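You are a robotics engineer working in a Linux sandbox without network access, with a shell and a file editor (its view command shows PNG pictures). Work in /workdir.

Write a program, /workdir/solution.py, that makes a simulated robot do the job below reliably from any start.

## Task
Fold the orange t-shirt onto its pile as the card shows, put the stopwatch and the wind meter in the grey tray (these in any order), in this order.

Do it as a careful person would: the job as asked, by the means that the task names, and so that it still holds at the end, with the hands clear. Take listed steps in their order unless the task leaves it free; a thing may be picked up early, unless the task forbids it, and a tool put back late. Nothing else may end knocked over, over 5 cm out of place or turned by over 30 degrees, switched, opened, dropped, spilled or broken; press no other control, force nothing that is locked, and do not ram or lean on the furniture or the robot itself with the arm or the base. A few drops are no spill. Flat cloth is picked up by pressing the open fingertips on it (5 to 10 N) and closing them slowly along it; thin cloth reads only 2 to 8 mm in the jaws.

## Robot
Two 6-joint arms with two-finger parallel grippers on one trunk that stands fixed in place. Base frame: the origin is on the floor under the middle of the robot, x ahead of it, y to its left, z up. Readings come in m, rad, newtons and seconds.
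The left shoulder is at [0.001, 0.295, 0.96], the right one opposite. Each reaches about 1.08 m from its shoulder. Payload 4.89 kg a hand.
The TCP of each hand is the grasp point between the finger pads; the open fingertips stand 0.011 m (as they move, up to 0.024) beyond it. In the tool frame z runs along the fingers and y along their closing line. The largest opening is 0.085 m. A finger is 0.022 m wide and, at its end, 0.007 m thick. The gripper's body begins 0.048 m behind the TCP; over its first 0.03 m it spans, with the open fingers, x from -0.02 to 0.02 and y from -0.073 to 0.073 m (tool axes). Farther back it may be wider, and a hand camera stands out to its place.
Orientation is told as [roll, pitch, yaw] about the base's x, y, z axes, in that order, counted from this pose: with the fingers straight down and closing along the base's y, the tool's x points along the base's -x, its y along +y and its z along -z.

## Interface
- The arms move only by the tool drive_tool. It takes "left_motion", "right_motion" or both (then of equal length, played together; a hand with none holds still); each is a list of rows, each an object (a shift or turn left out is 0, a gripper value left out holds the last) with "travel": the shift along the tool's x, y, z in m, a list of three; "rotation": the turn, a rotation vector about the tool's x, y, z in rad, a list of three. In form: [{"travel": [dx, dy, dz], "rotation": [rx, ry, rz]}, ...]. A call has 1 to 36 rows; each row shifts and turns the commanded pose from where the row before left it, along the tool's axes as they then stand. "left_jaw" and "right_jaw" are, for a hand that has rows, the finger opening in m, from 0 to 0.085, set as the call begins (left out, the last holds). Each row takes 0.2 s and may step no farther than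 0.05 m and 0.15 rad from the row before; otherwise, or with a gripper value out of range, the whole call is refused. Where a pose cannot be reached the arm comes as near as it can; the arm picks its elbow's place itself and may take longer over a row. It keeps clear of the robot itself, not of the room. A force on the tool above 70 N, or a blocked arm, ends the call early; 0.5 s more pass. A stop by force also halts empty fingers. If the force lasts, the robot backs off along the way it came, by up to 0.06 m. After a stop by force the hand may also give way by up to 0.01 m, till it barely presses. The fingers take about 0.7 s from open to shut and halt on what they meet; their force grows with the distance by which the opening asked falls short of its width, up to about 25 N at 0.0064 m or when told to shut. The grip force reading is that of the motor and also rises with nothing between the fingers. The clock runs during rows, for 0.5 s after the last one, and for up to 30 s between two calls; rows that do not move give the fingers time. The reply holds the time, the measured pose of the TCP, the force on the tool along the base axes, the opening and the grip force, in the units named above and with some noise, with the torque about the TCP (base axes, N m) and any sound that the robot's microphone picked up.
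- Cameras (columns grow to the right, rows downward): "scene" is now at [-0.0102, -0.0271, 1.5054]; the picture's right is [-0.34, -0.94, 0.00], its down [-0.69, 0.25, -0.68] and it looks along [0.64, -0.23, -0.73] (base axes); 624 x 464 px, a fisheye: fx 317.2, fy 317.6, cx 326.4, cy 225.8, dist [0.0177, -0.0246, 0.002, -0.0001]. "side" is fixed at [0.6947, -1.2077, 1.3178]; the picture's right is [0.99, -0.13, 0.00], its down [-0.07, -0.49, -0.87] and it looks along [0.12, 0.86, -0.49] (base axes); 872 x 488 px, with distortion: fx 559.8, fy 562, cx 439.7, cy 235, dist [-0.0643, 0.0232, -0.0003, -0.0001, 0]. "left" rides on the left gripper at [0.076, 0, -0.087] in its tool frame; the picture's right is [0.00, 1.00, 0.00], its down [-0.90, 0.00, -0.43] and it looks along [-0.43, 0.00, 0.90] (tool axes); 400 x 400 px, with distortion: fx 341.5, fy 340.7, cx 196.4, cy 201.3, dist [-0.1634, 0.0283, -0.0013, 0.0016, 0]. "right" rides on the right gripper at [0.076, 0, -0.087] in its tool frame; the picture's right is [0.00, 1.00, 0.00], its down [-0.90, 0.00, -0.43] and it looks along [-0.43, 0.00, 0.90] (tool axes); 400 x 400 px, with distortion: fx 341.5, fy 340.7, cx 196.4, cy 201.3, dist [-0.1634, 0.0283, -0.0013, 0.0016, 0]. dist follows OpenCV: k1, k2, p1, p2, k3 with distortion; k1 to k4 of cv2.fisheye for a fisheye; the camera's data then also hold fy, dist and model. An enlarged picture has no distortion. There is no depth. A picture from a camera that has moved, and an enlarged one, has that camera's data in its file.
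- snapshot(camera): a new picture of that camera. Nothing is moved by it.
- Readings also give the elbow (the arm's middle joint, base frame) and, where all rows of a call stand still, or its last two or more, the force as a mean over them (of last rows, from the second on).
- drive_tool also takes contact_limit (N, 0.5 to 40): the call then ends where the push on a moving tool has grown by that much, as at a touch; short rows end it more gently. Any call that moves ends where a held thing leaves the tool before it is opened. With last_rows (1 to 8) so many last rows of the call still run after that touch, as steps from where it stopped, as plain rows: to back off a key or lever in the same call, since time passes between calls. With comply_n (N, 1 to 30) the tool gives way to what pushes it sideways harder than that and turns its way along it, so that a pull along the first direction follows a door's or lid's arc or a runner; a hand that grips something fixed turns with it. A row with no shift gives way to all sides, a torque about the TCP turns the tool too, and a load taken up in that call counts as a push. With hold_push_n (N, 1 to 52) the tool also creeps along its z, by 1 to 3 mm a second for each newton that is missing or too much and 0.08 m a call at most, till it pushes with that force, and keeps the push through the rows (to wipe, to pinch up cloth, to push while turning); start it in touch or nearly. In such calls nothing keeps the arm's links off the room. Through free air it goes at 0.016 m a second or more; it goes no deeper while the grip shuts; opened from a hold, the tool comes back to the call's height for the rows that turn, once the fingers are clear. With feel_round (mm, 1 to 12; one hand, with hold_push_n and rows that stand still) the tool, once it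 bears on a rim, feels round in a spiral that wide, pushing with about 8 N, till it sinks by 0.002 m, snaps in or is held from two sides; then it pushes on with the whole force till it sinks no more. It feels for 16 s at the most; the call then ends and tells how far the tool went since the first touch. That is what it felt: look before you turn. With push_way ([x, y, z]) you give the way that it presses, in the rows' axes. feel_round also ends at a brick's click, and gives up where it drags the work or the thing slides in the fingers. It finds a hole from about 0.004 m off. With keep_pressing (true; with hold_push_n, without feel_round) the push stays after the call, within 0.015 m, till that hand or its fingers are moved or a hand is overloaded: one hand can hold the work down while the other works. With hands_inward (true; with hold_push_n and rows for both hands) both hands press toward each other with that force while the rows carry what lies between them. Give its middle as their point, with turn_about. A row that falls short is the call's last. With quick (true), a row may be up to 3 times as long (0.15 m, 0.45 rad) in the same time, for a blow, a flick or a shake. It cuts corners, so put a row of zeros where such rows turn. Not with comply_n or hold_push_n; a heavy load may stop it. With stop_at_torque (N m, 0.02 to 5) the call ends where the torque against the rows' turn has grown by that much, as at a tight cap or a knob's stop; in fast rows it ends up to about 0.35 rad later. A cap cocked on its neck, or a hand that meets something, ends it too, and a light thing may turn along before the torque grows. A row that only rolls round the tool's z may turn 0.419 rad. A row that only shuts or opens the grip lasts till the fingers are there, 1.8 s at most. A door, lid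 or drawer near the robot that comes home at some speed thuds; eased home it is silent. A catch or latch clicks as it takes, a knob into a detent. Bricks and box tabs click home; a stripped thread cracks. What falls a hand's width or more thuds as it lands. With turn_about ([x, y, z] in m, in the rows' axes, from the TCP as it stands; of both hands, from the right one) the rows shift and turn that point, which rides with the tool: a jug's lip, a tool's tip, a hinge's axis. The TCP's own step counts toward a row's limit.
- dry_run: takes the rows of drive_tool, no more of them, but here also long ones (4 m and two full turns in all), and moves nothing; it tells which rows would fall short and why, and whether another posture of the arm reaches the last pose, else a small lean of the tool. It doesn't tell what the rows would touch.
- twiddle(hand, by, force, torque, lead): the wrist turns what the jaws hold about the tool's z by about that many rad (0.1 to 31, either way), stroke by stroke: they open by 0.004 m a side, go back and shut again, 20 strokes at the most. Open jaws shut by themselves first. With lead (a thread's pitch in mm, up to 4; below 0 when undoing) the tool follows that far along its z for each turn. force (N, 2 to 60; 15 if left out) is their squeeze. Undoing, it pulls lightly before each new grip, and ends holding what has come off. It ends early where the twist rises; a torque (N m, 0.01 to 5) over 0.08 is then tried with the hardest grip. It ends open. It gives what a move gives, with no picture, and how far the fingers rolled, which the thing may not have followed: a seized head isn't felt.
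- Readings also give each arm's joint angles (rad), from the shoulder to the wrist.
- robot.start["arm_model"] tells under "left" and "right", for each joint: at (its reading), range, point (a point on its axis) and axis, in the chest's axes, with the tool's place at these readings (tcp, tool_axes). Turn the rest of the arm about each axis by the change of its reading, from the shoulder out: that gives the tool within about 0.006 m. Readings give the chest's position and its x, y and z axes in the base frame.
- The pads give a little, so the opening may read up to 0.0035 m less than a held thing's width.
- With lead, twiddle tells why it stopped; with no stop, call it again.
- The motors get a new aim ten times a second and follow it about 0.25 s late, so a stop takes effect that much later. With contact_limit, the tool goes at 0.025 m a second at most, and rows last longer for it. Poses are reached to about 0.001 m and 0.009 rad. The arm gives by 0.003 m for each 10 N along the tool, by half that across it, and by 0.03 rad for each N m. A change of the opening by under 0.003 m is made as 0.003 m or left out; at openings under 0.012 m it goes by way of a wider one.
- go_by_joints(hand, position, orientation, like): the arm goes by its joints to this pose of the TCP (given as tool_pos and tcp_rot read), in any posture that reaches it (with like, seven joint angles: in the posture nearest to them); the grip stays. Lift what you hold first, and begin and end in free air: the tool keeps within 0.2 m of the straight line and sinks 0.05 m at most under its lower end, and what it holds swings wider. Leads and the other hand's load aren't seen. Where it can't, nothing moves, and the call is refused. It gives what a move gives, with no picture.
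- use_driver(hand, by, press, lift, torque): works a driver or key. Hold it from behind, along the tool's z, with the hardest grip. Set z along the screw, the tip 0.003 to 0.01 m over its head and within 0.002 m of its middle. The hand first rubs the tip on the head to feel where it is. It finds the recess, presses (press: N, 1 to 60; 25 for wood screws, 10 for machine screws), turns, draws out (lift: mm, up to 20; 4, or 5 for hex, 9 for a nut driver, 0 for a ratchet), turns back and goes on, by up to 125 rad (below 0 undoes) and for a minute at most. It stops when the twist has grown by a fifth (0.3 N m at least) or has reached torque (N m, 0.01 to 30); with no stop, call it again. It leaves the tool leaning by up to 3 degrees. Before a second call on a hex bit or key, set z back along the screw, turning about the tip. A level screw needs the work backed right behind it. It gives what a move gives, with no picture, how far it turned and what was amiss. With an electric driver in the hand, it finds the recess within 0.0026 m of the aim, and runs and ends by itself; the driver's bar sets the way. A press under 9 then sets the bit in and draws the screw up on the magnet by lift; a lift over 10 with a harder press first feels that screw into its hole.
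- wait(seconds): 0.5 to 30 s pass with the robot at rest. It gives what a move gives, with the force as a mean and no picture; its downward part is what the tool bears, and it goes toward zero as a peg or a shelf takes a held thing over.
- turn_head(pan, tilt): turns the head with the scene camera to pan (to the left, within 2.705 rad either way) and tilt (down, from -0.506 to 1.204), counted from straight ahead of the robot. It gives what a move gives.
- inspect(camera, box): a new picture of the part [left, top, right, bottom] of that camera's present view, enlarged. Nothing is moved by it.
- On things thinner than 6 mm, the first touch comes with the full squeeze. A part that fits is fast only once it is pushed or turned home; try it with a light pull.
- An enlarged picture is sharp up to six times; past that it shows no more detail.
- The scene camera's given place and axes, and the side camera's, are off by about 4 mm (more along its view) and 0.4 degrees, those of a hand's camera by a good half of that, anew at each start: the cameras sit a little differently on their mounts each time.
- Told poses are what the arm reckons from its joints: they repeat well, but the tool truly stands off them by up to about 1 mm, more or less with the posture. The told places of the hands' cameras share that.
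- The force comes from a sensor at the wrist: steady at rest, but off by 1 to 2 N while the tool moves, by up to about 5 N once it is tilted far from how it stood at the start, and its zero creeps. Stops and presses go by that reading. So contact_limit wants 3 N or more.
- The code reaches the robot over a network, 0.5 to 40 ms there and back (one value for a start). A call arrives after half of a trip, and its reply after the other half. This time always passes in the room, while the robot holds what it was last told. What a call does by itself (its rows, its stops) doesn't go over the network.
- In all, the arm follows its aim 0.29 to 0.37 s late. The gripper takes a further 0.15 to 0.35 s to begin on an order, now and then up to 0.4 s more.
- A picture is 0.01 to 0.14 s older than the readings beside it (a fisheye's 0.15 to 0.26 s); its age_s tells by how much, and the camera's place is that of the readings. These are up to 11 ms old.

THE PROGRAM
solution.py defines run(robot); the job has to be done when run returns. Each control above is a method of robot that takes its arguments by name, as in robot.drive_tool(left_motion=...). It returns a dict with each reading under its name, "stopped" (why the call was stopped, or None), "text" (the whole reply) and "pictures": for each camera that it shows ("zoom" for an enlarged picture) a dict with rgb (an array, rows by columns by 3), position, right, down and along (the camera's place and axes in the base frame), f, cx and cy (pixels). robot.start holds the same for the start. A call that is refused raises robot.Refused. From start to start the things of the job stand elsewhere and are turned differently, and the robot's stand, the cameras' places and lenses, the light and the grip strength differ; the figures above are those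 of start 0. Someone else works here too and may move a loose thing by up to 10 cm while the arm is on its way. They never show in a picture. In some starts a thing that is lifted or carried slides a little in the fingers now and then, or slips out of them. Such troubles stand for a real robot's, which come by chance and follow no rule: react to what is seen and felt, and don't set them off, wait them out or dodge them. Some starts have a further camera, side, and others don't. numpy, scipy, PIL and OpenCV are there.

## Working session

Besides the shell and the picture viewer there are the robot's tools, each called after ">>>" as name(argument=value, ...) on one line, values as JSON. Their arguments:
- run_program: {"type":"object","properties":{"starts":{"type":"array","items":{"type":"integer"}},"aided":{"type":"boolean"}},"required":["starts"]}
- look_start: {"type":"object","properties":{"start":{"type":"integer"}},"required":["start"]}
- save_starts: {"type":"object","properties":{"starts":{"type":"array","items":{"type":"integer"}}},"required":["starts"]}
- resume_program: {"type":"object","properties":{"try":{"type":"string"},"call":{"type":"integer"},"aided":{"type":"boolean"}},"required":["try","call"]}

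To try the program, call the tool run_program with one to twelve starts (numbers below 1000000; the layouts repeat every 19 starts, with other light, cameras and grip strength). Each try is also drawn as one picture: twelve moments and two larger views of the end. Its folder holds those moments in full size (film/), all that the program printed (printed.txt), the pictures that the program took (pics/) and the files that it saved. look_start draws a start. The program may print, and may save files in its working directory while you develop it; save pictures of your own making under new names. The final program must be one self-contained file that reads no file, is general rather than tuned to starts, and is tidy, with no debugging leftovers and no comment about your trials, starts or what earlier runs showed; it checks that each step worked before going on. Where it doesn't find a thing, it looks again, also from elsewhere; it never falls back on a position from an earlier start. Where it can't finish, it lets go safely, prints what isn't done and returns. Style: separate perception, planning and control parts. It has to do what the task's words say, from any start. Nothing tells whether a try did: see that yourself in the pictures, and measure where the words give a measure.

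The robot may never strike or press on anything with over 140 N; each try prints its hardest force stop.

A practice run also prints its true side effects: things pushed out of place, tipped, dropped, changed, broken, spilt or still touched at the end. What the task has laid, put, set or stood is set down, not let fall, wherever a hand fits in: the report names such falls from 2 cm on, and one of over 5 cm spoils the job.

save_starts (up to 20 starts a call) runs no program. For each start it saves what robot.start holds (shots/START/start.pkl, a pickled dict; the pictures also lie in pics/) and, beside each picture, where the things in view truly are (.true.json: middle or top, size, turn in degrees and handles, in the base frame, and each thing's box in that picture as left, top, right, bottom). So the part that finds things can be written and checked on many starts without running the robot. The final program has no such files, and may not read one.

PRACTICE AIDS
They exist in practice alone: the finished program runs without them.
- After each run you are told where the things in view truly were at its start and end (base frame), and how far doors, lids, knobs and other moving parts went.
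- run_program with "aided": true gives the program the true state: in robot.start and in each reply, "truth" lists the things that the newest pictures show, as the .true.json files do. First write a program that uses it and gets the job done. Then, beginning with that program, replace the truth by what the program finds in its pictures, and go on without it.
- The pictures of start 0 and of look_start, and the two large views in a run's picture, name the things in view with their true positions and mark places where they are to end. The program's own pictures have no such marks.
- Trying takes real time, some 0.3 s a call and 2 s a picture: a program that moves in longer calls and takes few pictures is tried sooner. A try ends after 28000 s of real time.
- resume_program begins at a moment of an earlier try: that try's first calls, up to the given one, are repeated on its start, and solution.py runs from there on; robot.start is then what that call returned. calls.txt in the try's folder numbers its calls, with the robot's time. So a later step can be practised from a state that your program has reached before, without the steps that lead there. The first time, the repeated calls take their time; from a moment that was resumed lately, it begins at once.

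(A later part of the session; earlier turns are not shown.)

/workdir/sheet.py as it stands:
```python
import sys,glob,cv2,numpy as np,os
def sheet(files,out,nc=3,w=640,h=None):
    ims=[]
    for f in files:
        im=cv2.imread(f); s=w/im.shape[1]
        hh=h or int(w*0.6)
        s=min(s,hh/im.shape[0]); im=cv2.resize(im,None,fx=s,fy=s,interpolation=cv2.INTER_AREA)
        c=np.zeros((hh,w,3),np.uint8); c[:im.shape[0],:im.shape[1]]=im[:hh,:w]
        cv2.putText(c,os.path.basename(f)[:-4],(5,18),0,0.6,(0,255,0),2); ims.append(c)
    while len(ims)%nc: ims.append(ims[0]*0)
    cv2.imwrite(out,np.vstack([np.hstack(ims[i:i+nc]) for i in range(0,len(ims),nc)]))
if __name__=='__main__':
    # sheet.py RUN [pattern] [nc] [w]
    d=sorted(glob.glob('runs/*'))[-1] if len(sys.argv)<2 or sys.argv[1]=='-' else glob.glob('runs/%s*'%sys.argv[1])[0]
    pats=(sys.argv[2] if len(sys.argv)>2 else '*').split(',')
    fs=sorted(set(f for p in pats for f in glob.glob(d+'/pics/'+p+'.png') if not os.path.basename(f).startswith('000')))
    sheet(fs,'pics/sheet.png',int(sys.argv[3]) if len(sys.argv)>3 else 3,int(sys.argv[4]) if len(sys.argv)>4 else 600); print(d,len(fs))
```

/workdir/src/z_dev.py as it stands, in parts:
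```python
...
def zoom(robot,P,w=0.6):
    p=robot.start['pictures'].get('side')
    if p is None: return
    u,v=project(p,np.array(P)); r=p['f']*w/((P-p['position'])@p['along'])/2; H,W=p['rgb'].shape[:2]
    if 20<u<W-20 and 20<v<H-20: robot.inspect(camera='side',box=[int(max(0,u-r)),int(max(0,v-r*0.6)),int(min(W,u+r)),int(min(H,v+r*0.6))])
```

>>> run_program(starts=[0,1,2,3,9,5,4,17,6,13,11,8], aided=true)

```text
start 0: the program ran to its end; ended at 148 s after 59 calls; force stops 0; side effects: none; picture: runs/013_start0/film.png
truly, at the start (base frame, m): orange t-shirt middle [0.869, -0.23, 0.742], its own corners (two of the hem, then the upper outer ends) [[0.609, -0.047, 0.742], [0.609, -0.412, 0.743], [0.996, -0.504, 0.743], [0.996, 0.045, 0.743]], the middle of its top edge [1.093, -0.23, 0.742], 100% lying open; stopwatch middle [0.806, -0.457, 0.749], turned -58.0 degrees; grey tray top [0.738, 0.119, 0.744], turned -106.0 degrees; wind meter middle [0.794, -0.681, 0.749], turned 108.0 degrees; open day tray middle [0.738, 0.119, 0.752], turned -106.0 degrees; folded orange t-shirt middle [0.97, 0.178, 0.771], turned -89.0 degrees
truly, at the end (base frame, m): orange t-shirt middle [0.923, 0.121, 0.782], its own corners (two of the hem, then the upper outer ends) [[0.848, 0.048, 0.741], [0.891, 0.002, 0.741], [0.996, 0.17, 0.787], [1.053, 0.155, 0.782]], the middle of its top edge [1.084, 0.169, 0.783], 36% lying open; stopwatch middle [0.806, -0.457, 0.749], turned -58.0 degrees; grey tray top [0.694, 0.36, 0.744], turned -106.0 degrees; wind meter middle [0.794, -0.681, 0.749], turned 108.0 degrees; folded orange t-shirt middle [0.97, 0.178, 0.771], turned -89.0 degrees; folded orange t-shirt middle [0.978, 0.182, 0.75],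 turned -91.0 degrees; swash plate middle [0.995, 0.355, 0.749], turned -90.0 degrees; bearing block middle [0.925, 0.385, 0.746], turned -90.0 degrees; blue tool box lid middle [1.273, 0.205, 1.01], turned to -0.0 degrees (shut 0.0, open 100.0); shaft collar middle [0.99, 0.435, 0.747], turned -90.0 degrees; rotor head middle [1.08, 0.42, 0.755], turned -90.0 degrees; open day tray middle [0.694, 0.36, 0.752], turned -106.0 degrees; blue tool box middle [1.281, 0.202, 0.855], turned 65.0 degrees; spare receiver pack middle [0.19, -0.67, 0.74], turned 5.0 degrees
truly, parts that move: blue tool box lid turns from 0 (shut) to 100 (open) degrees: -0 at the start, -0 to -0 on the way, -0 at the end; blue tool box latch turns from 0 (shut) to 80 (open) degrees: -0 at the start, -0 to -0 on the way, -0 at the end

start 1: the program ran to its end; ended at 145 s after 58 calls; force stops 0; side effects: none; picture: runs/013_start1/film.png
truly, at the start (base frame, m): orange t-shirt middle [0.869, -0.23, 0.742], its own corners (two of the hem, then the upper outer ends) [[0.609, -0.047, 0.742], [0.609, -0.412, 0.743], [0.996, -0.504, 0.743], [0.996, 0.045, 0.743]], the middle of its top edge [1.093, -0.23, 0.742], 100% lying open; stopwatch middle [0.835, -0.533, 0.749], turned -12.0 degrees; grey tray top [0.694, 0.09, 0.744], turned -89.0 degrees; wind meter middle [0.733, -0.642, 0.749], turned -81.0 degrees; open day tray middle [0.694, 0.09, 0.752], turned -89.0 degrees
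truly, at the end (base frame, m): orange t-shirt middle [0.913, 0.108, 0.779], its own corners (two of the hem, then the upper outer ends) [[0.885, 0.05, 0.742], [0.868, -0.05, 0.742], [0.876, 0.078, 0.766], [0.992, 0.157, 0.782]], the middle of its top edge [1.058, 0.167, 0.783], 33% lying open; stopwatch middle [0.835, -0.533, 0.749], turned -12.0 degrees; grey tray top [0.693, 0.359, 0.744], turned -89.0 degrees; wind meter middle [0.733, -0.642, 0.749], turned -81.0 degrees; folded orange t-shirt middle [0.97, 0.178, 0.771], turned -89.0 degrees; folded orange t-shirt middle [0.978, 0.182, 0.75], turned -91.0 degrees; swash plate middle [0.995, 0.355, 0.749], turned -90.0 degrees; bearing block middle [0.925, 0.385, 0.746], turned -90.0 degrees; blue tool box lid middle [1.273, 0.205, 1.01], turned to -0.0 degrees (shut 0.0, open 100.0); shaft collar middle [0.99, 0.435, 0.747], turned -90.0 degrees; rotor head middle [1.08, 0.42, 0.755], turned -90.0 degrees; open day tray middle [0.693, 0.359, 0.752], turned -89.0 degrees; blue tool box middle [1.281, 0.202, 0.855], turned 65.0 degrees; spare receiver pack middle [0.19, -0.67, 0.74], turned 5.0 degrees
truly, parts that move: blue tool box lid turns from 0 (shut) to 100 (open) degrees: -0 at the start, -0 to -0 on the way, -0 at the end

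start 2: the program ran to its end; ended at 154 s after 60 calls; force stops 0; side effects: none; picture: runs/013_start2/film.png
truly, at the start (base frame, m): orange t-shirt middle [0.869, -0.23, 0.742], its own corners (two of the hem, then the upper outer ends) [[0.609, -0.047, 0.742], [0.609, -0.412, 0.743], [0.996, -0.504, 0.743], [0.996, 0.045, 0.743]], the middle of its top edge [1.093, -0.23, 0.742], 100% lying open; stopwatch middle [0.724, -0.572, 0.749], turned -121.0 degrees; grey tray top [0.717, 0.093, 0.744], turned -94.0 degrees; wind meter middle [0.878, -0.605, 0.749], turned 12.0 degrees; open day tray middle [0.717, 0.093, 0.752], turned -94.0 degrees; folded orange t-shirt middle [0.97, 0.178, 0.771], turned -89.0 degrees; folded orange t-shirt middle [0.978, 0.182, 0.75], turned -91.0 degrees
truly, at the end (base frame, m): orange t-shirt middle [0.949, 0.187, 0.787], its own corners (two of the hem, then the upper outer ends) [[1.038, 0.232, 0.786], [0.974, 0.078, 0.741], [0.993, 0.134, 0.791], [0.995, 0.145, 0.796]], the middle of its top edge [1.085, 0.187, 0.783], 32% lying open; stopwatch middle [0.724, -0.572, 0.749], turned -121.0 degrees; grey tray top [0.695, 0.359, 0.744], turned -94.0 degrees; wind meter middle [0.878, -0.605, 0.749], turned 12.0 degrees; folded orange t-shirt middle [0.999, 0.202, 0.771], turned -95.0 degrees; folded orange t-shirt middle [0.993, 0.191, 0.75], turned -94.0 degrees; swash plate middle [0.995, 0.355, 0.749], turned -90.0 degrees; bearing block middle [0.925, 0.385, 0.746], turned -90.0 degrees; blue tool box lid middle [1.273, 0.205, 1.01], turned to -0.0 degrees (shut 0.0, open 100.0); shaft collar middle [0.99, 0.435, 0.747], turned -90.0 degrees; rotor head middle [1.08, 0.42, 0.755], turned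 -90.0 degrees; open day tray middle [0.695, 0.359, 0.752], turned -94.0 degrees; blue tool box middle [1.281, 0.202, 0.855], turned 65.0 degrees; spare receiver pack middle [0.19, -0.67, 0.74], turned 5.0 degrees
truly, parts that move: blue tool box lid turns from 0 (shut) to 100 (open) degrees: -0 at the start, -0 to -0 on the way, -0 at the end; blue tool box latch turns from 0 (shut) to 80 (open) degrees: -0 at the start, -0 to -0 on the way, -0 at the end

start 3: the program ran to its end; ended at 151 s after 59 calls; force stops 0; side effects: none; picture: runs/013_start3/film.png
truly, at the start (base frame, m): orange t-shirt middle [0.869, -0.23, 0.742], its own corners (two of the hem, then the upper outer ends) [[0.609, -0.047, 0.742], [0.609, -0.412, 0.743], [0.996, -0.504, 0.743], [0.996, 0.045, 0.743]], the middle of its top edge [1.093, -0.23, 0.742], 100% lying open; stopwatch middle [0.833, -0.492, 0.749], turned -64.0 degrees; grey tray top [0.709, 0.115, 0.744], turned -72.0 degrees; wind meter middle [0.894, -0.649, 0.749], turned 110.0 degrees; open day tray middle [0.709, 0.115, 0.752], turned -72.0 degrees
truly, at the end (base frame, m): orange t-shirt middle [0.923, 0.119, 0.782], its own corners (two of the hem, then the upper outer ends) [[0.851, 0.028, 0.742], [0.861, -0.042, 0.741], [1.008, 0.202, 0.793], [0.999, 0.113, 0.782]], the middle of its top edge [1.087, 0.188, 0.783], 35% lying open; stopwatch middle [0.833, -0.492, 0.749], turned -64.0 degrees; grey tray top [0.695, 0.359, 0.744], turned -72.0 degrees; wind meter middle [0.894, -0.649, 0.749], turned 110.0 degrees; folded orange t-shirt middle [0.97, 0.178, 0.771], turned -89.0 degrees; folded orange t-shirt middle [0.978, 0.182, 0.75], turned -91.0 degrees; swash plate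 middle [0.995, 0.355, 0.749], turned -90.0 degrees; bearing block middle [0.925, 0.385, 0.746], turned -90.0 degrees; blue tool box lid middle [1.273, 0.205, 1.01], turned to -0.0 degrees (shut 0.0, open 100.0); shaft collar middle [0.99, 0.435, 0.747], turned -90.0 degrees; rotor head middle [1.08, 0.42, 0.755], turned -90.0 degrees; open day tray middle [0.695, 0.359, 0.752], turned -72.0 degrees; blue tool box middle [1.281, 0.202, 0.855], turned 65.0 degrees; spare receiver pack middle [0.19, -0.67, 0.74], turned 5.0 degrees
truly, parts that move: blue tool box lid turns from 0 (shut) to 100 (open) degrees: -0 at the start, -0 to -0 on the way, -0 at the end; blue tool box latch turns from 0 (shut) to 80 (open) degrees: -0 at the start, -0 to -0 on the way, -0 at the end

start 9: the program ran to its end; ended at 148 s after 59 calls; force stops 0; side effects: none; picture: runs/013_start9/film.png
truly, at the start (base frame, m): orange t-shirt middle [0.869, -0.23, 0.742], its own corners (two of the hem, then the upper outer ends) [[0.609, -0.048, 0.742], [0.609, -0.412, 0.743], [0.996, -0.504, 0.743], [0.996, 0.044, 0.743]], the middle of its top edge [1.093, -0.23, 0.742], 100% lying open; stopwatch middle [0.87, -0.603, 0.749], turned -178.0 degrees; grey tray top [0.737, 0.119, 0.744], turned -91.0 degrees; wind meter middle [0.698, -0.548, 0.749], turned -177.0 degrees; open day tray middle [0.737, 0.119, 0.752], turned -91.0 degrees; folded orange t-shirt middle [0.97, 0.177, 0.771], turned -89.0 degrees; folded orange t-shirt middle [0.978, 0.182, 0.75], turned -91.0 degrees
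truly, at the end (base frame, m): orange t-shirt middle [0.905, 0.125, 0.778], its own corners (two of the hem, then the upper outer ends) [[0.896, 0.031, 0.741], [0.788, -0.026, 0.749], [0.909, 0.011, 0.746], [1.05, 0.161, 0.783]], the middle of its top edge [1.068, 0.16, 0.783], 38% lying open; stopwatch middle [0.87, -0.603, 0.749], turned -178.0 degrees; grey tray top [0.694, 0.359, 0.744], turned -91.0 degrees; wind meter middle [0.698, -0.548, 0.749], turned -177.0 degrees; folded orange t-shirt middle [0.973, 0.178, 0.771], turned -89.0 degrees; folded orange t-shirt middle [0.981, 0.182, 0.75], turned -92.0 degrees; swash plate middle [0.995, 0.355, 0.749], turned -90.0 degrees; bearing block middle [0.925, 0.385, 0.746], turned -90.0 degrees; blue tool box lid middle [1.273, 0.205, 1.01], turned to -0.0 degrees (shut 0.0, open 100.0); shaft collar middle [0.99, 0.435, 0.747], turned -90.0 degrees; rotor head middle [1.08, 0.42, 0.755], turned -90.0 degrees; open day tray middle [0.694, 0.359, 0.752], turned -91.0 degrees; blue tool box middle [1.281, 0.202, 0.855], turned 65.0 degrees; spare receiver pack middle [0.19, -0.67, 0.74], turned 5.0 degrees
truly, parts that move: blue tool box lid turns from 0 (shut) to 100 (open) degrees: -0 at the start, -0 to -0 on the way, -0 at the end

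start 5: the program ran to its end; ended at 134 s after 54 calls; force stops 0; side effects: none; picture: runs/013_start5/film.png
truly, at the start (base frame, m): orange t-shirt middle [0.869, -0.23, 0.742], its own corners (two of the hem, then the upper outer ends) [[0.609, -0.047, 0.742], [0.609, -0.412, 0.743], [0.996, -0.504, 0.743], [0.996, 0.045, 0.743]], the middle of its top edge [1.093, -0.23, 0.742], 100% lying open; stopwatch middle [0.789, -0.478, 0.749], turned 99.0 degrees; grey tray top [0.712, 0.105, 0.744], turned -83.0 degrees; wind meter middle [0.916, -0.598, 0.749], turned 175.0 degrees; open day tray middle [0.712, 0.105, 0.752], turned -83.0 degrees
truly, at the end (base frame, m): orange t-shirt middle [0.924, 0.114, 0.779], its own corners (two of the hem, then the upper outer ends) [[0.857, 0.02, 0.741], [0.841, -0.019, 0.741], [0.952, 0.025, 0.756], [1.016, 0.161, 0.786]], the middle of its top edge [1.06, 0.197, 0.783], 34% lying open; stopwatch middle [0.789, -0.478, 0.749], turned 99.0 degrees; grey tray top [0.694, 0.36, 0.744], turned -83.0 degrees; wind meter middle [0.916, -0.598, 0.749], turned 175.0 degrees; folded orange t-shirt middle [0.97, 0.178, 0.771], turned -89.0 degrees; folded orange t-shirt middle [0.978, 0.182, 0.75], turned -91.0 degrees; swash plate middle [0.995, 0.355, 0.749], turned -90.0 degrees; bearing block middle [0.925, 0.385, 0.746], turned -90.0 degrees; blue tool box lid middle [1.273, 0.205, 1.01], turned to -0.0 degrees (shut 0.0, open 100.0); shaft collar middle [0.99, 0.435, 0.747], turned -90.0 degrees; rotor head middle [1.08, 0.42, 0.755], turned -90.0 degrees; open day tray middle [0.694, 0.36, 0.752], turned -83.0 degrees; blue tool box middle [1.281, 0.202, 0.855], turned 65.0 degrees;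 spare receiver pack middle [0.19, -0.67, 0.74], turned 5.0 degrees
truly, parts that move: blue tool box lid turns from 0 (shut) to 100 (open) degrees: -0 at the start, -0 to -0 on the way, -0 at the end; blue tool box latch turns from 0 (shut) to 80 (open) degrees: -0 at the start, -0 to -0 on the way, -0 at the end

start 4: the program ran to its end; ended at 144 s after 58 calls; force stops 0; side effects: none; picture: runs/013_start4/film.png
truly, at the start (base frame, m): orange t-shirt middle [0.869, -0.28, 0.742], its own corners (two of the hem, then the upper outer ends) [[0.609, -0.097, 0.742], [0.61, -0.462, 0.743], [0.996, -0.554, 0.743], [0.996, -0.005, 0.743]], the middle of its top edge [1.093, -0.28, 0.742], 100% lying open; stopwatch middle [0.759, -0.508, 0.749], turned -118.0 degrees; grey tray top [0.698, 0.044, 0.744], turned -93.0 degrees; wind meter middle [0.833, -0.644, 0.749], turned 173.0 degrees; open day tray middle [0.698, 0.044, 0.752], turned -93.0 degrees
truly, at the end (base frame, m): orange t-shirt middle [0.91, 0.085, 0.779], its own corners (two of the hem, then the upper outer ends) [[0.858, -0.019, 0.742], [0.828, -0.064, 0.746], [0.89, 0.003, 0.747], [1.011, 0.127, 0.782]], the middle of its top edge [1.069, 0.094, 0.783], 36% lying open; stopwatch middle [0.759, -0.508, 0.749], turned -118.0 degrees; grey tray top [0.695, 0.308, 0.744], turned -93.0 degrees; wind meter middle [0.833, -0.644, 0.749], turned 173.0 degrees; folded orange t-shirt middle [0.995, 0.135, 0.771], turned -96.0 degrees; folded orange t-shirt middle [0.998, 0.132, 0.75], turned -98.0 degrees; swash plate middle [0.995, 0.305, 0.749], turned -90.0 degrees; bearing block middle [0.925, 0.335, 0.746], turned -90.0 degrees; blue tool box lid middle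 [1.273, 0.155, 1.01], turned to -0.0 degrees (shut 0.0, open 100.0); shaft collar middle [0.99, 0.385, 0.747], turned -90.0 degrees; rotor head middle [1.08, 0.37, 0.755], turned -90.0 degrees; open day tray middle [0.695, 0.308, 0.752], turned -93.0 degrees; blue tool box middle [1.281, 0.152, 0.855], turned 65.0 degrees
truly, parts that move: blue tool box lid turns from 0 (shut) to 100 (open) degrees: -0 at the start, -0 to -0 on the way, -0 at the end; blue tool box latch turns from 0 (shut) to 80 (open) degrees: -0 at the start, -0 to -0 on the way, -0 at the end

start 17: the program ran to its end; ended at 140 s after 58 calls; force stops 0; side effects: none; picture: runs/013_start17/film.png
truly, at the start (base frame, m): orange t-shirt middle [0.869, -0.33, 0.742], its own corners (two of the hem, then the upper outer ends) [[0.609, -0.147, 0.742], [0.61, -0.512, 0.743], [0.996, -0.604, 0.743], [0.996, -0.055, 0.743]], the middle of its top edge [1.093, -0.33, 0.742], 100% lying open; stopwatch middle [0.831, -0.614, 0.749], turned -75.0 degrees; grey tray top [0.708, 0.016, 0.744], turned -85.0 degrees; wind meter middle [0.847, -0.721, 0.749], turned 128.0 degrees; open day tray middle [0.708, 0.016, 0.752], turned -85.0 degrees
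truly, at the end (base frame, m): orange t-shirt middle [0.923, 0.02, 0.776], its own corners (two of the hem, then the upper outer ends) [[0.858, -0.047, 0.745], [0.894, -0.163, 0.744], [0.939, -0.025, 0.741], [1.018, 0.057, 0.782]], the middle of its top edge [1.077, 0.086, 0.783], 40% lying open; stopwatch middle [0.831, -0.614, 0.749], turned -75.0 degrees; grey tray top [0.696, 0.259, 0.744], turned -85.0 degrees; wind meter middle [0.847, -0.721, 0.749], turned 128.0 degrees; folded orange t-shirt middle [0.97, 0.078, 0.771], turned -89.0 degrees; folded orange t-shirt middle [0.978, 0.082, 0.75], turned -91.0 degrees; swash plate middle [0.995, 0.255, 0.749], turned -90.0 degrees; bearing block middle [0.925, 0.285, 0.746], turned -90.0 degrees; shaft collar middle [0.99, 0.335, 0.747], turned -90.0 degrees; blue tool box lid middle [1.273, 0.105, 1.01], turned to -0.0 degrees (shut 0.0, open 100.0); rotor head middle [1.08, 0.32, 0.755], turned -90.0 degrees; open day tray middle [0.696, 0.259, 0.752], turned -85.0 degrees; blue tool box middle [1.281, 0.102, 0.855], turned 65.0 degrees
truly, parts that move: blue tool box lid turns from 0 (shut) to 100 (open) degrees: -0 at the start, -0 to -0 on the way, -0 at the end

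start 6: the program ran to its end; ended at 143 s after 58 calls; force stops 0; side effects: none; picture: runs/013_start6/film.png
truly, at the start (base frame, m): orange t-shirt middle [0.869, -0.33, 0.742], its own corners (two of the hem, then the upper outer ends) [[0.609, -0.147, 0.742], [0.61, -0.512, 0.743], [0.996, -0.604, 0.743], [0.996, -0.055, 0.743]], the middle of its top edge [1.093, -0.33, 0.742], 100% lying open; stopwatch middle [0.822, -0.599, 0.749], turned -54.0 degrees; grey tray top [0.715, -0.002, 0.744], turned -88.0 degrees; wind meter middle [0.693, -0.597, 0.749], turned 92.0 degrees; open day tray middle [0.715, -0.002, 0.752], turned -88.0 degrees; folded orange t-shirt middle [0.97, 0.078, 0.771], turned -89.0 degrees; folded orange t-shirt middle [0.978, 0.082, 0.75], turned -91.0 degrees
truly, at the end (base frame, m): orange t-shirt middle [0.903, 0.013, 0.776], its own corners (two of the hem, then the upper outer ends) [[0.831, -0.024, 0.742], [0.857, -0.077, 0.741], [0.908, -0.015, 0.741], [1.022, 0.026, 0.782]], the middle of its top edge [1.07, 0.073, 0.783], 37% lying open; stopwatch middle [0.822, -0.599, 0.749], turned -54.0 degrees; grey tray top [0.695, 0.26, 0.744], turned -88.0 degrees; wind meter middle [0.693, -0.597, 0.749], turned 92.0 degrees; folded orange t-shirt middle [0.97, 0.078, 0.771], turned -89.0 degrees; folded orange t-shirt middle [0.978, 0.082, 0.75], turned -91.0 degrees; swash plate middle [0.995, 0.255, 0.749], turned -90.0 degrees; bearing block middle [0.925, 0.285, 0.746], turned -90.0 degrees; shaft collar middle [0.99, 0.335, 0.747], turned -90.0 degrees; blue tool box lid middle [1.273, 0.105, 1.01], turned to -0.0 degrees (shut 0.0, open 100.0); rotor head middle [1.08, 0.32, 0.755], turned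 -90.0 degrees; open day tray middle [0.695, 0.26, 0.752], turned -88.0 degrees; blue tool box middle [1.281, 0.102, 0.855], turned 65.0 degrees
truly, parts that move: blue tool box lid turns from 0 (shut) to 100 (open) degrees: -0 at the start, -0 to -0 on the way, -0 at the end; blue tool box latch turns from 0 (shut) to 80 (open) degrees: -0 at the start, -0 to -0 on the way, -0 at the end

start 13: the program ran to its end; ended at 169 s after 63 calls; force stops 0; side effects: none; picture: runs/013_start13/film.png
truly, at the start (base frame, m): orange t-shirt middle [0.742, 0.487, 0.742], its own corners (two of the hem, then the upper outer ends) [[0.429, 0.433, 0.742], [0.687, 0.175, 0.743], [1.026, 0.383, 0.743], [0.637, 0.771, 0.743]], the middle of its top edge [0.9, 0.646, 0.742], 100% lying open; stopwatch middle [0.875, 0.29, 0.749], turned -65.0 degrees; grey tray top [0.398, 0.585, 0.744], turned -43.0 degrees; wind meter middle [0.992, 0.259, 0.749], turned 40.0 degrees; open day tray middle [0.398, 0.585, 0.752], turned -43.0 degrees; spare receiver pack middle [0.573, -0.304, 0.74], turned 50.0 degrees
truly, at the end (base frame, m): orange t-shirt middle [0.516, 0.774, 0.779], its own corners (two of the hem, then the upper outer ends) [[0.569, 0.682, 0.742], [0.578, 0.584, 0.743], [0.596, 0.722, 0.741], [0.566, 0.85, 0.782]], the middle of its top edge [0.592, 0.936, 0.783], 38% lying open; stopwatch middle [0.047, 0.885, 0.749], turned -103.0 degrees; grey tray top [0.202, 0.782, 0.744], turned -43.0 degrees; wind meter middle [0.992, 0.259, 0.749], turned 40.0 degrees; blue tool box lid middle [0.72, 1.08, 1.01], turned to -0.0 degrees (shut 0.0, open 100.0); folded orange t-shirt middle [0.527, 0.86, 0.771], turned -47.0 degrees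; folded orange t-shirt middle [0.531, 0.864, 0.75], turned -49.0 degrees; blue tool box middle [0.728, 1.083, 0.855], turned 110.0 degrees; swash plate middle [0.417, 0.99, 0.749], turned -45.0 degrees; bearing block middle [0.346, 0.962, 0.746], turned -45.0 degrees; rotor head middle [0.431, 1.096, 0.755], turned -45.0 degrees; shaft collar middle [0.357, 1.043, 0.747], turned -45.0 degrees; spare servo pack middle [0.481, -0.396, 0.74], turned 39.0 degrees
truly, parts that move: blue tool box lid turns from 0 (shut) to 100 (open) degrees: -0 at the start, -0 to -0 on the way, -0 at the end

start 11: the program ran to its end; ended at 157 s after 60 calls; force stops 0; side effects: none; picture: runs/013_start11/film.png
truly, at the start (base frame, m): orange t-shirt middle [0.706, 0.523, 0.742], its own corners (two of the hem, then the upper outer ends) [[0.394, 0.468, 0.742], [0.652, 0.21, 0.743], [0.99, 0.418, 0.743], [0.602, 0.806, 0.743]], the middle of its top edge [0.865, 0.681, 0.742], 100% lying open; stopwatch middle [0.982, 0.229, 0.749], turned 21.0 degrees; grey tray top [0.347, 0.62, 0.744], turned -45.0 degrees; wind meter middle [0.889, 0.19, 0.749], turned -137.0 degrees; open day tray middle [0.347, 0.62, 0.752], turned -45.0 degrees; spare servo pack middle [0.445, -0.361, 0.74], turned 39.0 degrees; spare receiver pack middle [0.537, -0.269, 0.74], turned 50.0 degrees; folded orange t-shirt middle [0.49, 0.882, 0.771], turned -44.0 degrees; folded orange t-shirt middle [0.493, 0.891, 0.75], turned -46.0 degrees
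truly, at the end (base frame, m): orange t-shirt middle [0.486, 0.799, 0.778], its own corners (two of the hem, then the upper outer ends) [[0.521, 0.706, 0.742], [0.499, 0.647, 0.741], [0.536, 0.732, 0.751], [0.522, 0.864, 0.782]], the middle of its top edge [0.563, 0.957, 0.783], 36% lying open; stopwatch middle [0.982, 0.229, 0.749], turned 21.0 degrees; grey tray top [0.167, 0.817, 0.744], turned -45.0 degrees; wind meter middle [0.015, 0.92, 0.749], turned -135.0 degrees; blue tool box lid middle [0.685, 1.116, 1.01], turned to -0.0 degrees (shut 0.0, open 100.0); folded orange t-shirt middle [0.491, 0.895, 0.771], turned -46.0 degrees; folded orange t-shirt middle [0.494, 0.898, 0.75], turned -48.0 degrees; blue tool box middle [0.692, 1.119, 0.855], turned 110.0 degrees; swash plate middle [0.382, 1.025, 0.749], turned -45.0 degrees; bearing block middle [0.311, 0.997, 0.746], turned -45.0 degrees; rotor head middle [0.396, 1.131, 0.755], turned -45.0 degrees; blue tool box latch middle [0.747, 1.23, 0.977], turned to -0.0 degrees (shut 0.0, open 80.0); shaft collar middle [0.322, 1.078, 0.747], turned -45.0 degrees
truly, parts that move: blue tool box lid turns from 0 (shut) to 100 (open) degrees: -0 at the start, -0 to -0 on the way, -0 at the end; blue tool box latch turns from 0 (shut) to 80 (open) degrees: -0 at the start, -0 to -0 on the way, -0 at the end

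start 8: the program ran to its end; ended at 9 s after 3 calls; force stops 0; side effects: none; picture: runs/013_start8/film.png
truly, at the start (base frame, m): orange t-shirt middle [0.706, 0.523, 0.742], its own corners (two of the hem, then the upper outer ends) [[0.394, 0.468, 0.742], [0.652, 0.21, 0.743], [0.99, 0.418, 0.743], [0.602, 0.806, 0.743]], the middle of its top edge [0.865, 0.681, 0.742], 100% lying open; stopwatch middle [0.801, 0.263, 0.749], turned -46.0 degrees; grey tray top [0.351, 0.669, 0.744], turned -49.0 degrees; wind meter middle [0.847, 0.154, 0.749], turned 101.0 degrees; spare servo pack middle [0.445, -0.361, 0.74], turned 39.0 degrees; open day tray middle [0.351, 0.669, 0.752], turned -49.0 degrees; spare receiver pack middle [0.537, -0.269, 0.74], turned 50.0 degrees; folded orange t-shirt middle [0.49, 0.882, 0.771], turned -44.0 degrees
truly, at the end (base frame, m): orange t-shirt middle [0.706, 0.523, 0.742], its own corners (two of the hem, then the upper outer ends) [[0.394, 0.468, 0.742], [0.652, 0.21, 0.743], [0.99, 0.418, 0.743], [0.602, 0.806, 0.743]], the middle of its top edge [0.865, 0.681, 0.742], 100% lying open; stopwatch middle [0.801, 0.263, 0.749], turned -46.0 degrees; grey tray top [0.351, 0.669, 0.744], turned -49.0 degrees; wind meter middle [0.848, 0.154, 0.749], turned 101.0 degrees; spare servo pack middle [0.445, -0.361, 0.74], turned 39.0 degrees; spare receiver pack middle [0.537, -0.269, 0.74], turned 50.0 degrees
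```

```bash
cd /workdir; for k in 0 1 2 3 9 5 4 17 6 13 11 8; do grep -E "^([0-9]+ |STRIP|PACKET|GRIP|PRINT|Trouble|[A-Za-z]*Error)" runs/013_start$k/log.txt | sed 's/\[(.*//' | cut -c1-100 | tr '\n' ';'; echo; grep -E "stopped'|short" runs/013_start$k/log.txt | sed 's/F\[[^]]*\]//g' | cut -c1-200; done; tail -12 runs/013_start8/log.txt | cut -c1-200
python3 -c "
from sheet import sheet
import glob,os
fs=[]
for k in (0,1,2,3,5,4):
    z=sorted(glob.glob('runs/013_start%d/pics/*zoom.png'%k)); fs+=['runs/013_start%d/m_3.png'%k,z[1],z[2],z[3]]
sheet(fs,'/tmp/s.png',4,440,250)"
```

```text
0 (-1, 0.0, 0.198, 0.03, 0.2, 0.075, 2);STRIP L 0.488 W 0.186 [-0.002 -0.006] turn 1.0 ;PACKET L 0.245 W 0.210 [0.007 0.008] turn -1.5 [0.188, 0.195, 0.21, 0.227, 0.227];GRIP  [0.0064];PRINT [-0.006 -0.006] turn 2.9 q 0.63;PRINT [-0.006 -0.006] turn 2.9 q 0.64;
1 (-1, 0.012, 0.198, 0.045, 0.2, 0.095, 2);STRIP L 0.497 W 0.196 [-0.01  -0.004] turn 1.2 ;PACKET L 0.259 W 0.214 [0.007 0.01 ] turn -1.8 [0.188, 0.203, 0.221, 0.231, 0.212];GRIP  [0.0041];PRINT [0.036 0.106] turn -57.1 q 0.65;PRINT [ 0.005 -0.045] turn 24.9 q 0.49;
2 (-1, 0.024, 0.205, 0.045, 0.185, 0.085, 3);STRIP L 0.491 W 0.201 [-0.008  0.002] turn 0.8 ;PACKET L 0.265 W 0.225 [ 0.008 -0.015] turn 2.2 [0.204, 0.214, 0.226, 0.239, 0.245];GRIP  [0.0077];PRINT [-0.009  0.034] turn -5.2 q 0.94;PRINT [-0.005  0.019] turn -5.8 q 0.93;
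3 (-1, 0.012, 0.198, 0.02, 0.21, 0.085, 1.5);STRIP L 0.490 W 0.191 [-0.    -0.003] turn 0.5 ;PACKET L 0.254 W 0.208 [-0.001  0.001] turn -1.8 [0.203, 0.203, 0.21, 0.217, 0.204];GRIP  [0.004];PRINT [-0.012 -0.01 ] turn 1.9 q 0.39;PRINT [-0.007 -0.015] turn 4.4 q 0.39;
9 (-1, 0.012, 0.205, 0.06, 0.2, 0.11, 3);STRIP L 0.487 W 0.192 [-0.007 -0.005] turn 1.0 ;PACKET L 0.254 W 0.213 [0.01  0.017] turn -5.8 [0.176, 0.197, 0.222, 0.237, 0.224];GRIP  [0.0039];PRINT [-0.023 -0.008] turn 10.4 q 0.52;PRINT [-0.016 -0.   ] turn 3.6 q 0.47;
5 (1, 0.012, 0.198, 0.03, 0.2, 0.085, 4);STRIP L 0.485 W 0.198 [0.004 0.005] turn -0.2 ;PACKET L 0.252 W 0.204 [0.004 0.004] turn 0.2 [0.196, 0.197, 0.204, 0.211, 0.207];GRIP  [0.0053];PRINT [0.049 0.062] turn -48.0 q 0.59;PRINT [ 0.011 -0.053] turn 26.2 q 0.57;
4 (1, 0.0, 0.198, 0.045, 0.19, 0.095, 2);STRIP L 0.484 W 0.184 [0.003 0.001] turn 1.5 ;PACKET L 0.257 W 0.211 [0.004 0.011] turn -3.5 [0.187, 0.207, 0.217, 0.227, 0.225];GRIP  [0.004];PRINT [-0.005 -0.078] turn 53.8 q 0.60;PRINT [0.008 0.029] turn -12.6 q 0.44;
17 (1, 0.024, 0.198, 0.03, 0.2, 0.085, 2);STRIP L 0.483 W 0.207 [ 0.002 -0.003] turn 0.0 ;PACKET L 0.257 W 0.238 [-0.003  0.006] turn -2.5 [0.219, 0.23, 0.24, 0.247, 0.256];GRIP  [0.004];PRINT [-0.014  0.007] turn -16.6 q 0.54;PRINT [0.019 0.074] turn -40.9 q 0.56;
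6 (1, 0.012, 0.192, 0.045, 0.21, 0.075, 3);STRIP L 0.489 W 0.200 [-0.001  0.004] turn -0.5 ;PACKET L 0.255 W 0.215 [0.02  0.025] turn -15.2 [0.191, 0.213, 0.221, 0.237, 0.216];GRIP  [0.0037];PRINT [-0.004  0.016] turn -6.9 q 0.67;PRINT [-0.008  0.003] turn -3.4 q 0.68;
13 (1, 0.012, 0.198, 0.045, 0.2, 0.085, 2);STRIP L 0.490 W 0.197 [0.002 0.005] turn -0.3 ;PACKET L 0.260 W 0.222 [ 0.002 -0.008] turn 0.3 [0.199, 0.212, 0.231, 0.242, 0.224];GRIP  [0.0044];PRINT [ 0.015 -0.017] turn 9.4 q 0.70;PRINT [ 0.017 -0.022] turn 10.2 q 0.72;
11 (1, 0.012, 0.192, 0.03, 0.2, 0.1, 2);STRIP L 0.489 W 0.195 [0.003 0.001] turn -0.5 ;PACKET L 0.252 W 0.213 [ 0.004 -0.002] turn 1.0 [0.201, 0.206, 0.215, 0.222, 0.213];GRIP  [0.0038];PRINT [ 0.009 -0.012] turn 9.0 q 0.82;PRINT [ 0.007 -0.007] turn 3.0 q 0.73;
8 (1, 0.0, 0.198, 0.02, 0.19, 0.085, 3);
travel<shift_thing t=9.1 r=13 |l [0.849, 0.217, 0.87]  op 0.0000 g 18 [('stopped', 'stopped in row 5 (left hand): the held thing left the tool; the commanded pose is now the measured one')]
    try: main(robot)
         ~~~~^^^^^^^
  File "solution.py", line 758, in main
    shift_thing(b,'left',th[n],to,S.angle+np.pi/2); th[n]['centre']=to
    ~~~~~~~~~~~^^^^^^^^^^^^^^^^^^^^^^^^^^^^^^^^^^^
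  File "solution.py", line 718, in shift_thing
    b.travel({h:(p,y2)}); b.set_jaws({h:0.08},2); b.follow({h:[(p+0.08*UP,y2)]})
    ~~~~~~~~^^^^^^^^^^^^
  File "solution.py", line 648, in travel
    raise Trouble("an arm was stopped on its way: " + self.readings["stopped"])
<run_path>.Trouble: an arm was stopped on its way: stopped in row 5 (left hand): the held thing left the tool; the commanded pose is now the measured one
```

View /tmp/s.png

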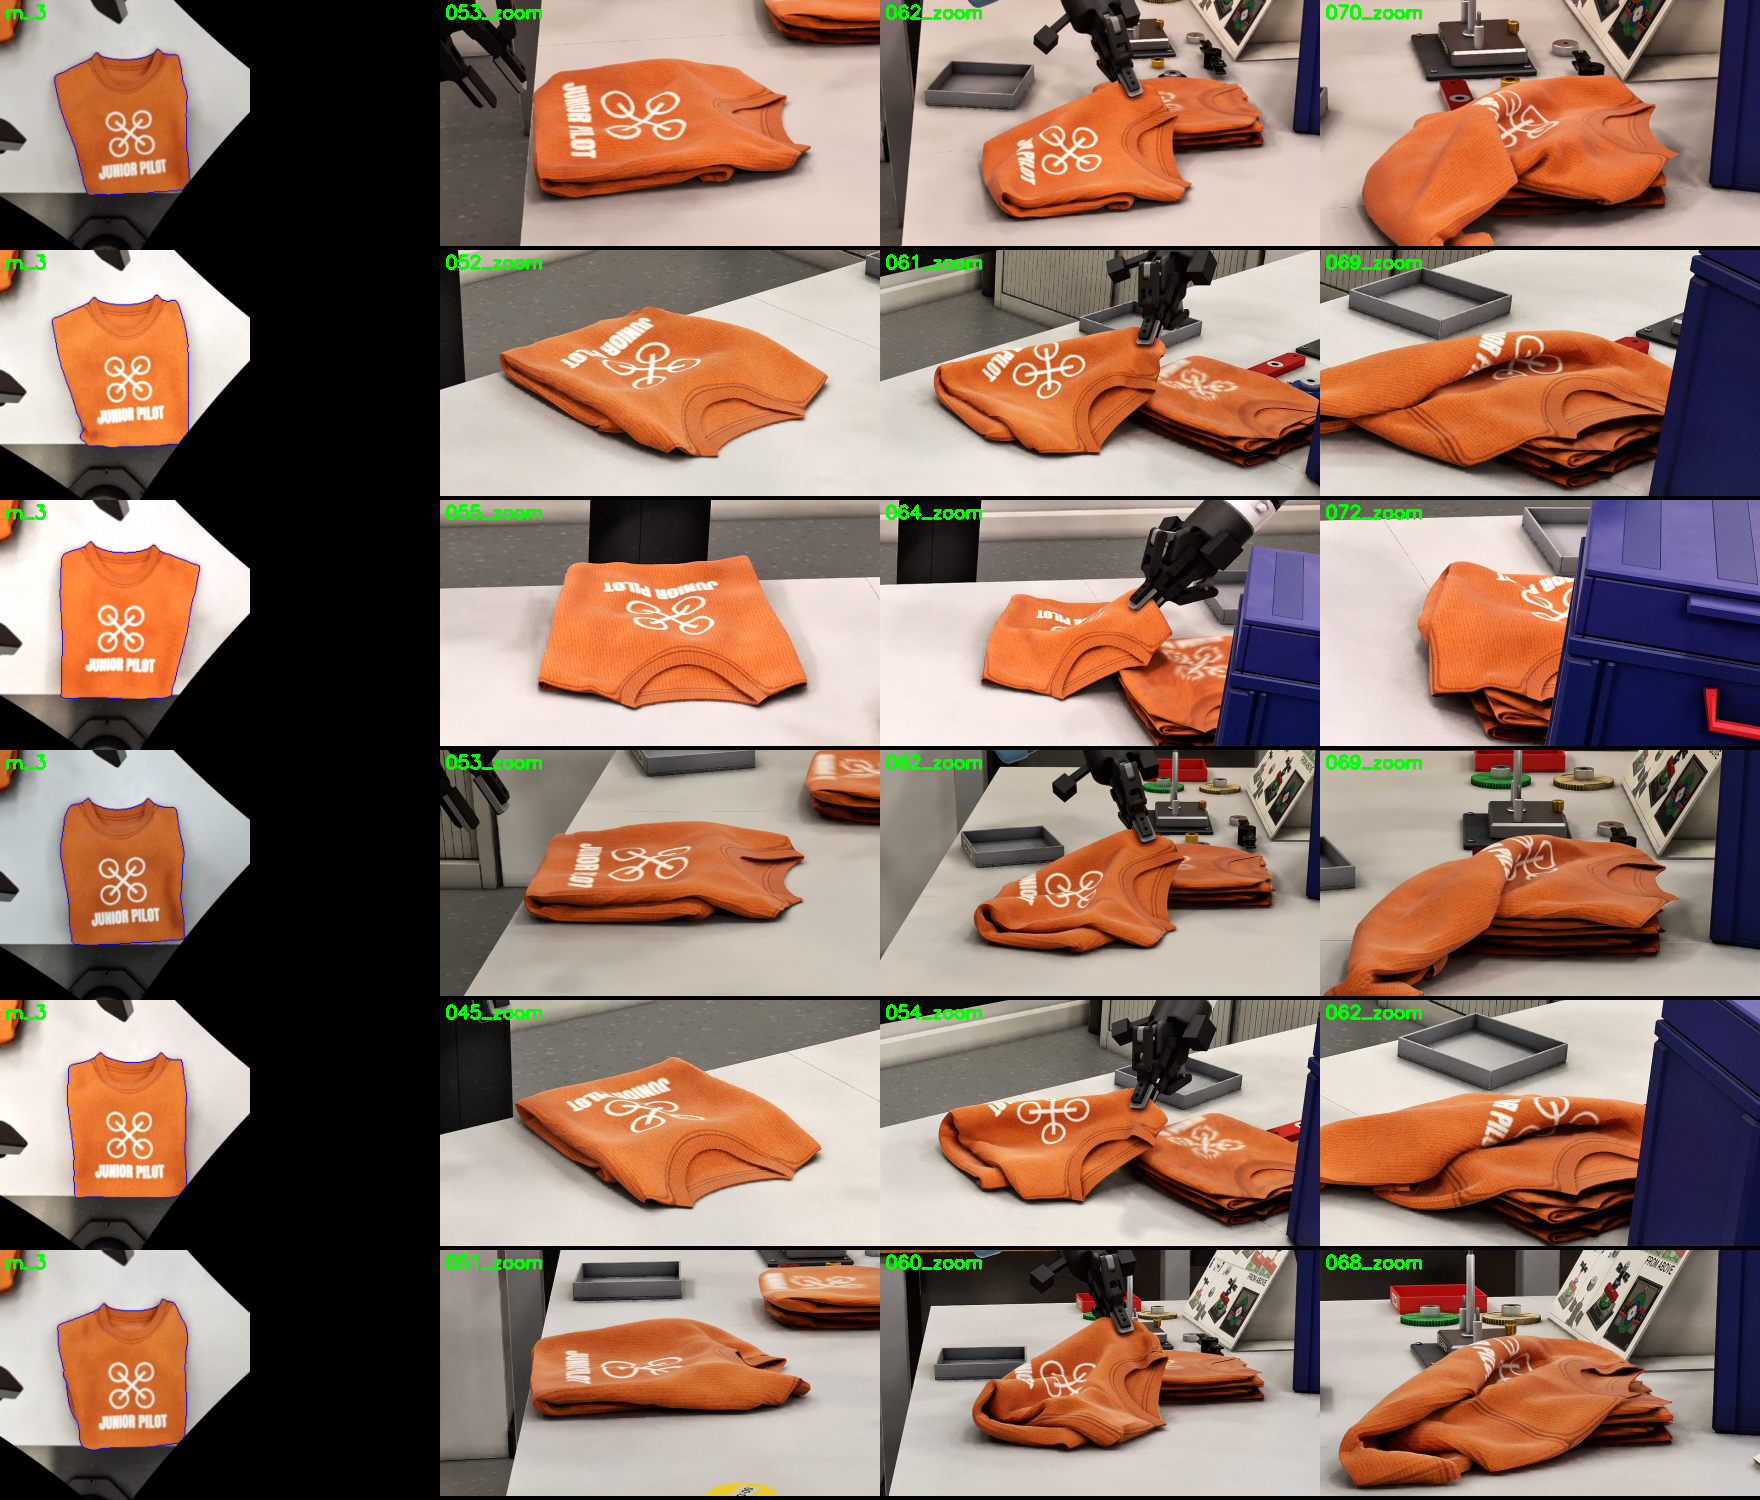

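```bash
cd /workdir; for k in 0 2 11; do grep -E "slide|PRESS" runs/013_start$k/log.txt | cut -c1-110; echo; done; cat runs/013_start8/log.txt | head -4 | cut -c1-160
```

```text
travel<slide t=98.3 r=713 |l [0.755, -0.157, 0.791] F[0.5, -0.2, 1.1] op 0.0800 g 0 
slide<main t=99.7 r=730 |l [0.755, -0.157, 0.768] F[0.3, 0.5, 3.4] op 0.0803 g 1 
set_jaws<slide t=101.6 r=763 |l [0.755, -0.158, 0.768] F[0.3, 0.4, 3.3] op 0.0803 g 1 
PRESS dz 0.0068
slide<main t=103.5 r=791 |l [0.723, -0.106, 0.766] F[0.7, -1.2, 3.1] op 0.0803 g 1 
slide<main t=104.8 r=805 |l [0.724, -0.106, 0.85] F[0.4, 0.3, 0.1] op 0.0800 g 0 
travel<slide t=138.0 r=1020 |l [0.962, 0.179, 0.834] F[0.3, 0.5, 0.0] op 0.0800 g 0 
slide<main t=139.3 r=1044 |l [0.963, 0.179, 0.81] F[0.5, 0.2, 0.3] op 0.0800 g 0 
set_jaws<slide t=141.2 r=1083 |l [0.964, 0.179, 0.805] F[0.3, 0.4, 0.0] op 0.0800 g 1 
PRESS dz 0.0011
slide<main t=143.1 r=1121 |l [0.968, 0.18, 0.805] F[0.1, -0.3, 0.0] op 0.0800 g 0 
slide<main t=144.4 r=1148 |l [0.96, 0.18, 0.889] F[0.1, 0.2, -1.0] op 0.0800 g 0 

travel<slide t=102.6 r=804 |l [0.749, -0.167, 0.791] F[0.0, 0.2, 0.8] op 0.0804 g 0 
slide<main t=103.8 r=814 |l [0.75, -0.166, 0.766] F[0.7, -0.5, 0.7] op 0.0804 g 0 
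set_jaws<slide t=105.7 r=839 |l [0.75, -0.166, 0.763] F[0.3, -0.3, 3.4] op 0.0809 g 2 
PRESS dz 0.0023
slide<main t=107.5 r=868 |l [0.722, -0.106, 0.763] F[0.7, -0.8, 3.1] op 0.0809 g 2 
slide<main t=108.8 r=881 |l [0.723, -0.106, 0.846] F[0.4, -0.1, -0.6] op 0.0804 g 0 
travel<slide t=144.2 r=1189 |l [0.95, 0.202, 0.834] F[0.0, 0.0, -1.5] op 0.0804 g 0 
slide<main t=145.4 r=1207 |l [0.95, 0.202, 0.808] F[-0.4, 0.4, -0.4] op 0.0804 g 0 
set_jaws<slide t=147.3 r=1251 |l [0.95, 0.202, 0.804] F[-0.4, 0.2, 2.3] op 0.0809 g 1 
PRESS dz 0.0007
slide<main t=149.1 r=1313 |l [0.958, 0.179, 0.803] F[-1.4, 1.4, 1.3] op 0.0804 g 1 
slide<main t=150.5 r=1337 |l [0.952, 0.178, 0.887] F[-0.2, -0.5, -1.1] op 0.0804 g 0 

travel<slide t=101.5 r=711 |l [0.678, 0.334, 0.791] F[0.3, -0.1, 0.5] op 0.0801 g 0 
slide<main t=102.8 r=727 |l [0.678, 0.335, 0.767] F[0.0, -0.1, 1.8] op 0.0801 g 0 
set_jaws<slide t=104.8 r=759 |l [0.678, 0.335, 0.766] F[-0.5, 0.5, 3.0] op 0.0805 g 1 
PRESS dz 0.0048
slide<main t=110.3 r=844 |l [0.515, 0.507, 0.765] F[1.7, -0.4, 1.8] op 0.0805 g 1 
slide<main t=111.6 r=860 |l [0.515, 0.507, 0.85] F[0.6, -0.1, -0.8] op 0.0801 g 0 
travel<slide t=147.0 r=1116 |l [0.486, 0.89, 0.833] F[0.0, 0.0, -0.1] op 0.0805 g 0 
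slide<main t=148.3 r=1138 |l [0.487, 0.891, 0.808] F[0.0, -0.3, 0.6] op 0.0805 g 0 
set_jaws<slide t=150.2 r=1184 |l [0.487, 0.891, 0.805] F[-0.5, 0.1, 0.5] op 0.0805 g 0 
PRESS dz 0.0022
slide<main t=152.1 r=1225 |l [0.487, 0.881, 0.805] F[0.6, 0.8, 0.1] op 0.0805 g 0 
slide<main t=153.5 r=1248 |l [0.486, 0.88, 0.889] F[1.0, -0.3, -0.5] op 0.0805 g 0 

8 (1, 0.0, 0.198, 0.02, 0.19, 0.085, 3)
travel<shift_thing t=5.5 r=7 |l [0.846, 0.154, 0.764] F[-0.6, -0.3, 1.3] op 0.0805 g 0 
set_jaws<shift_thing t=7.6 r=11 |l [0.846, 0.153, 0.764] F[-0.3, -0.2, 0.7] op 0.0399 g 24 
travel<shift_thing t=9.1 r=13 |l [0.849, 0.217, 0.87] F[-0.2, -0.3, 0.6] op 0.0000 g 18 [('stopped', 'stopped in row 5 (left hand): the held thing left the tool
```

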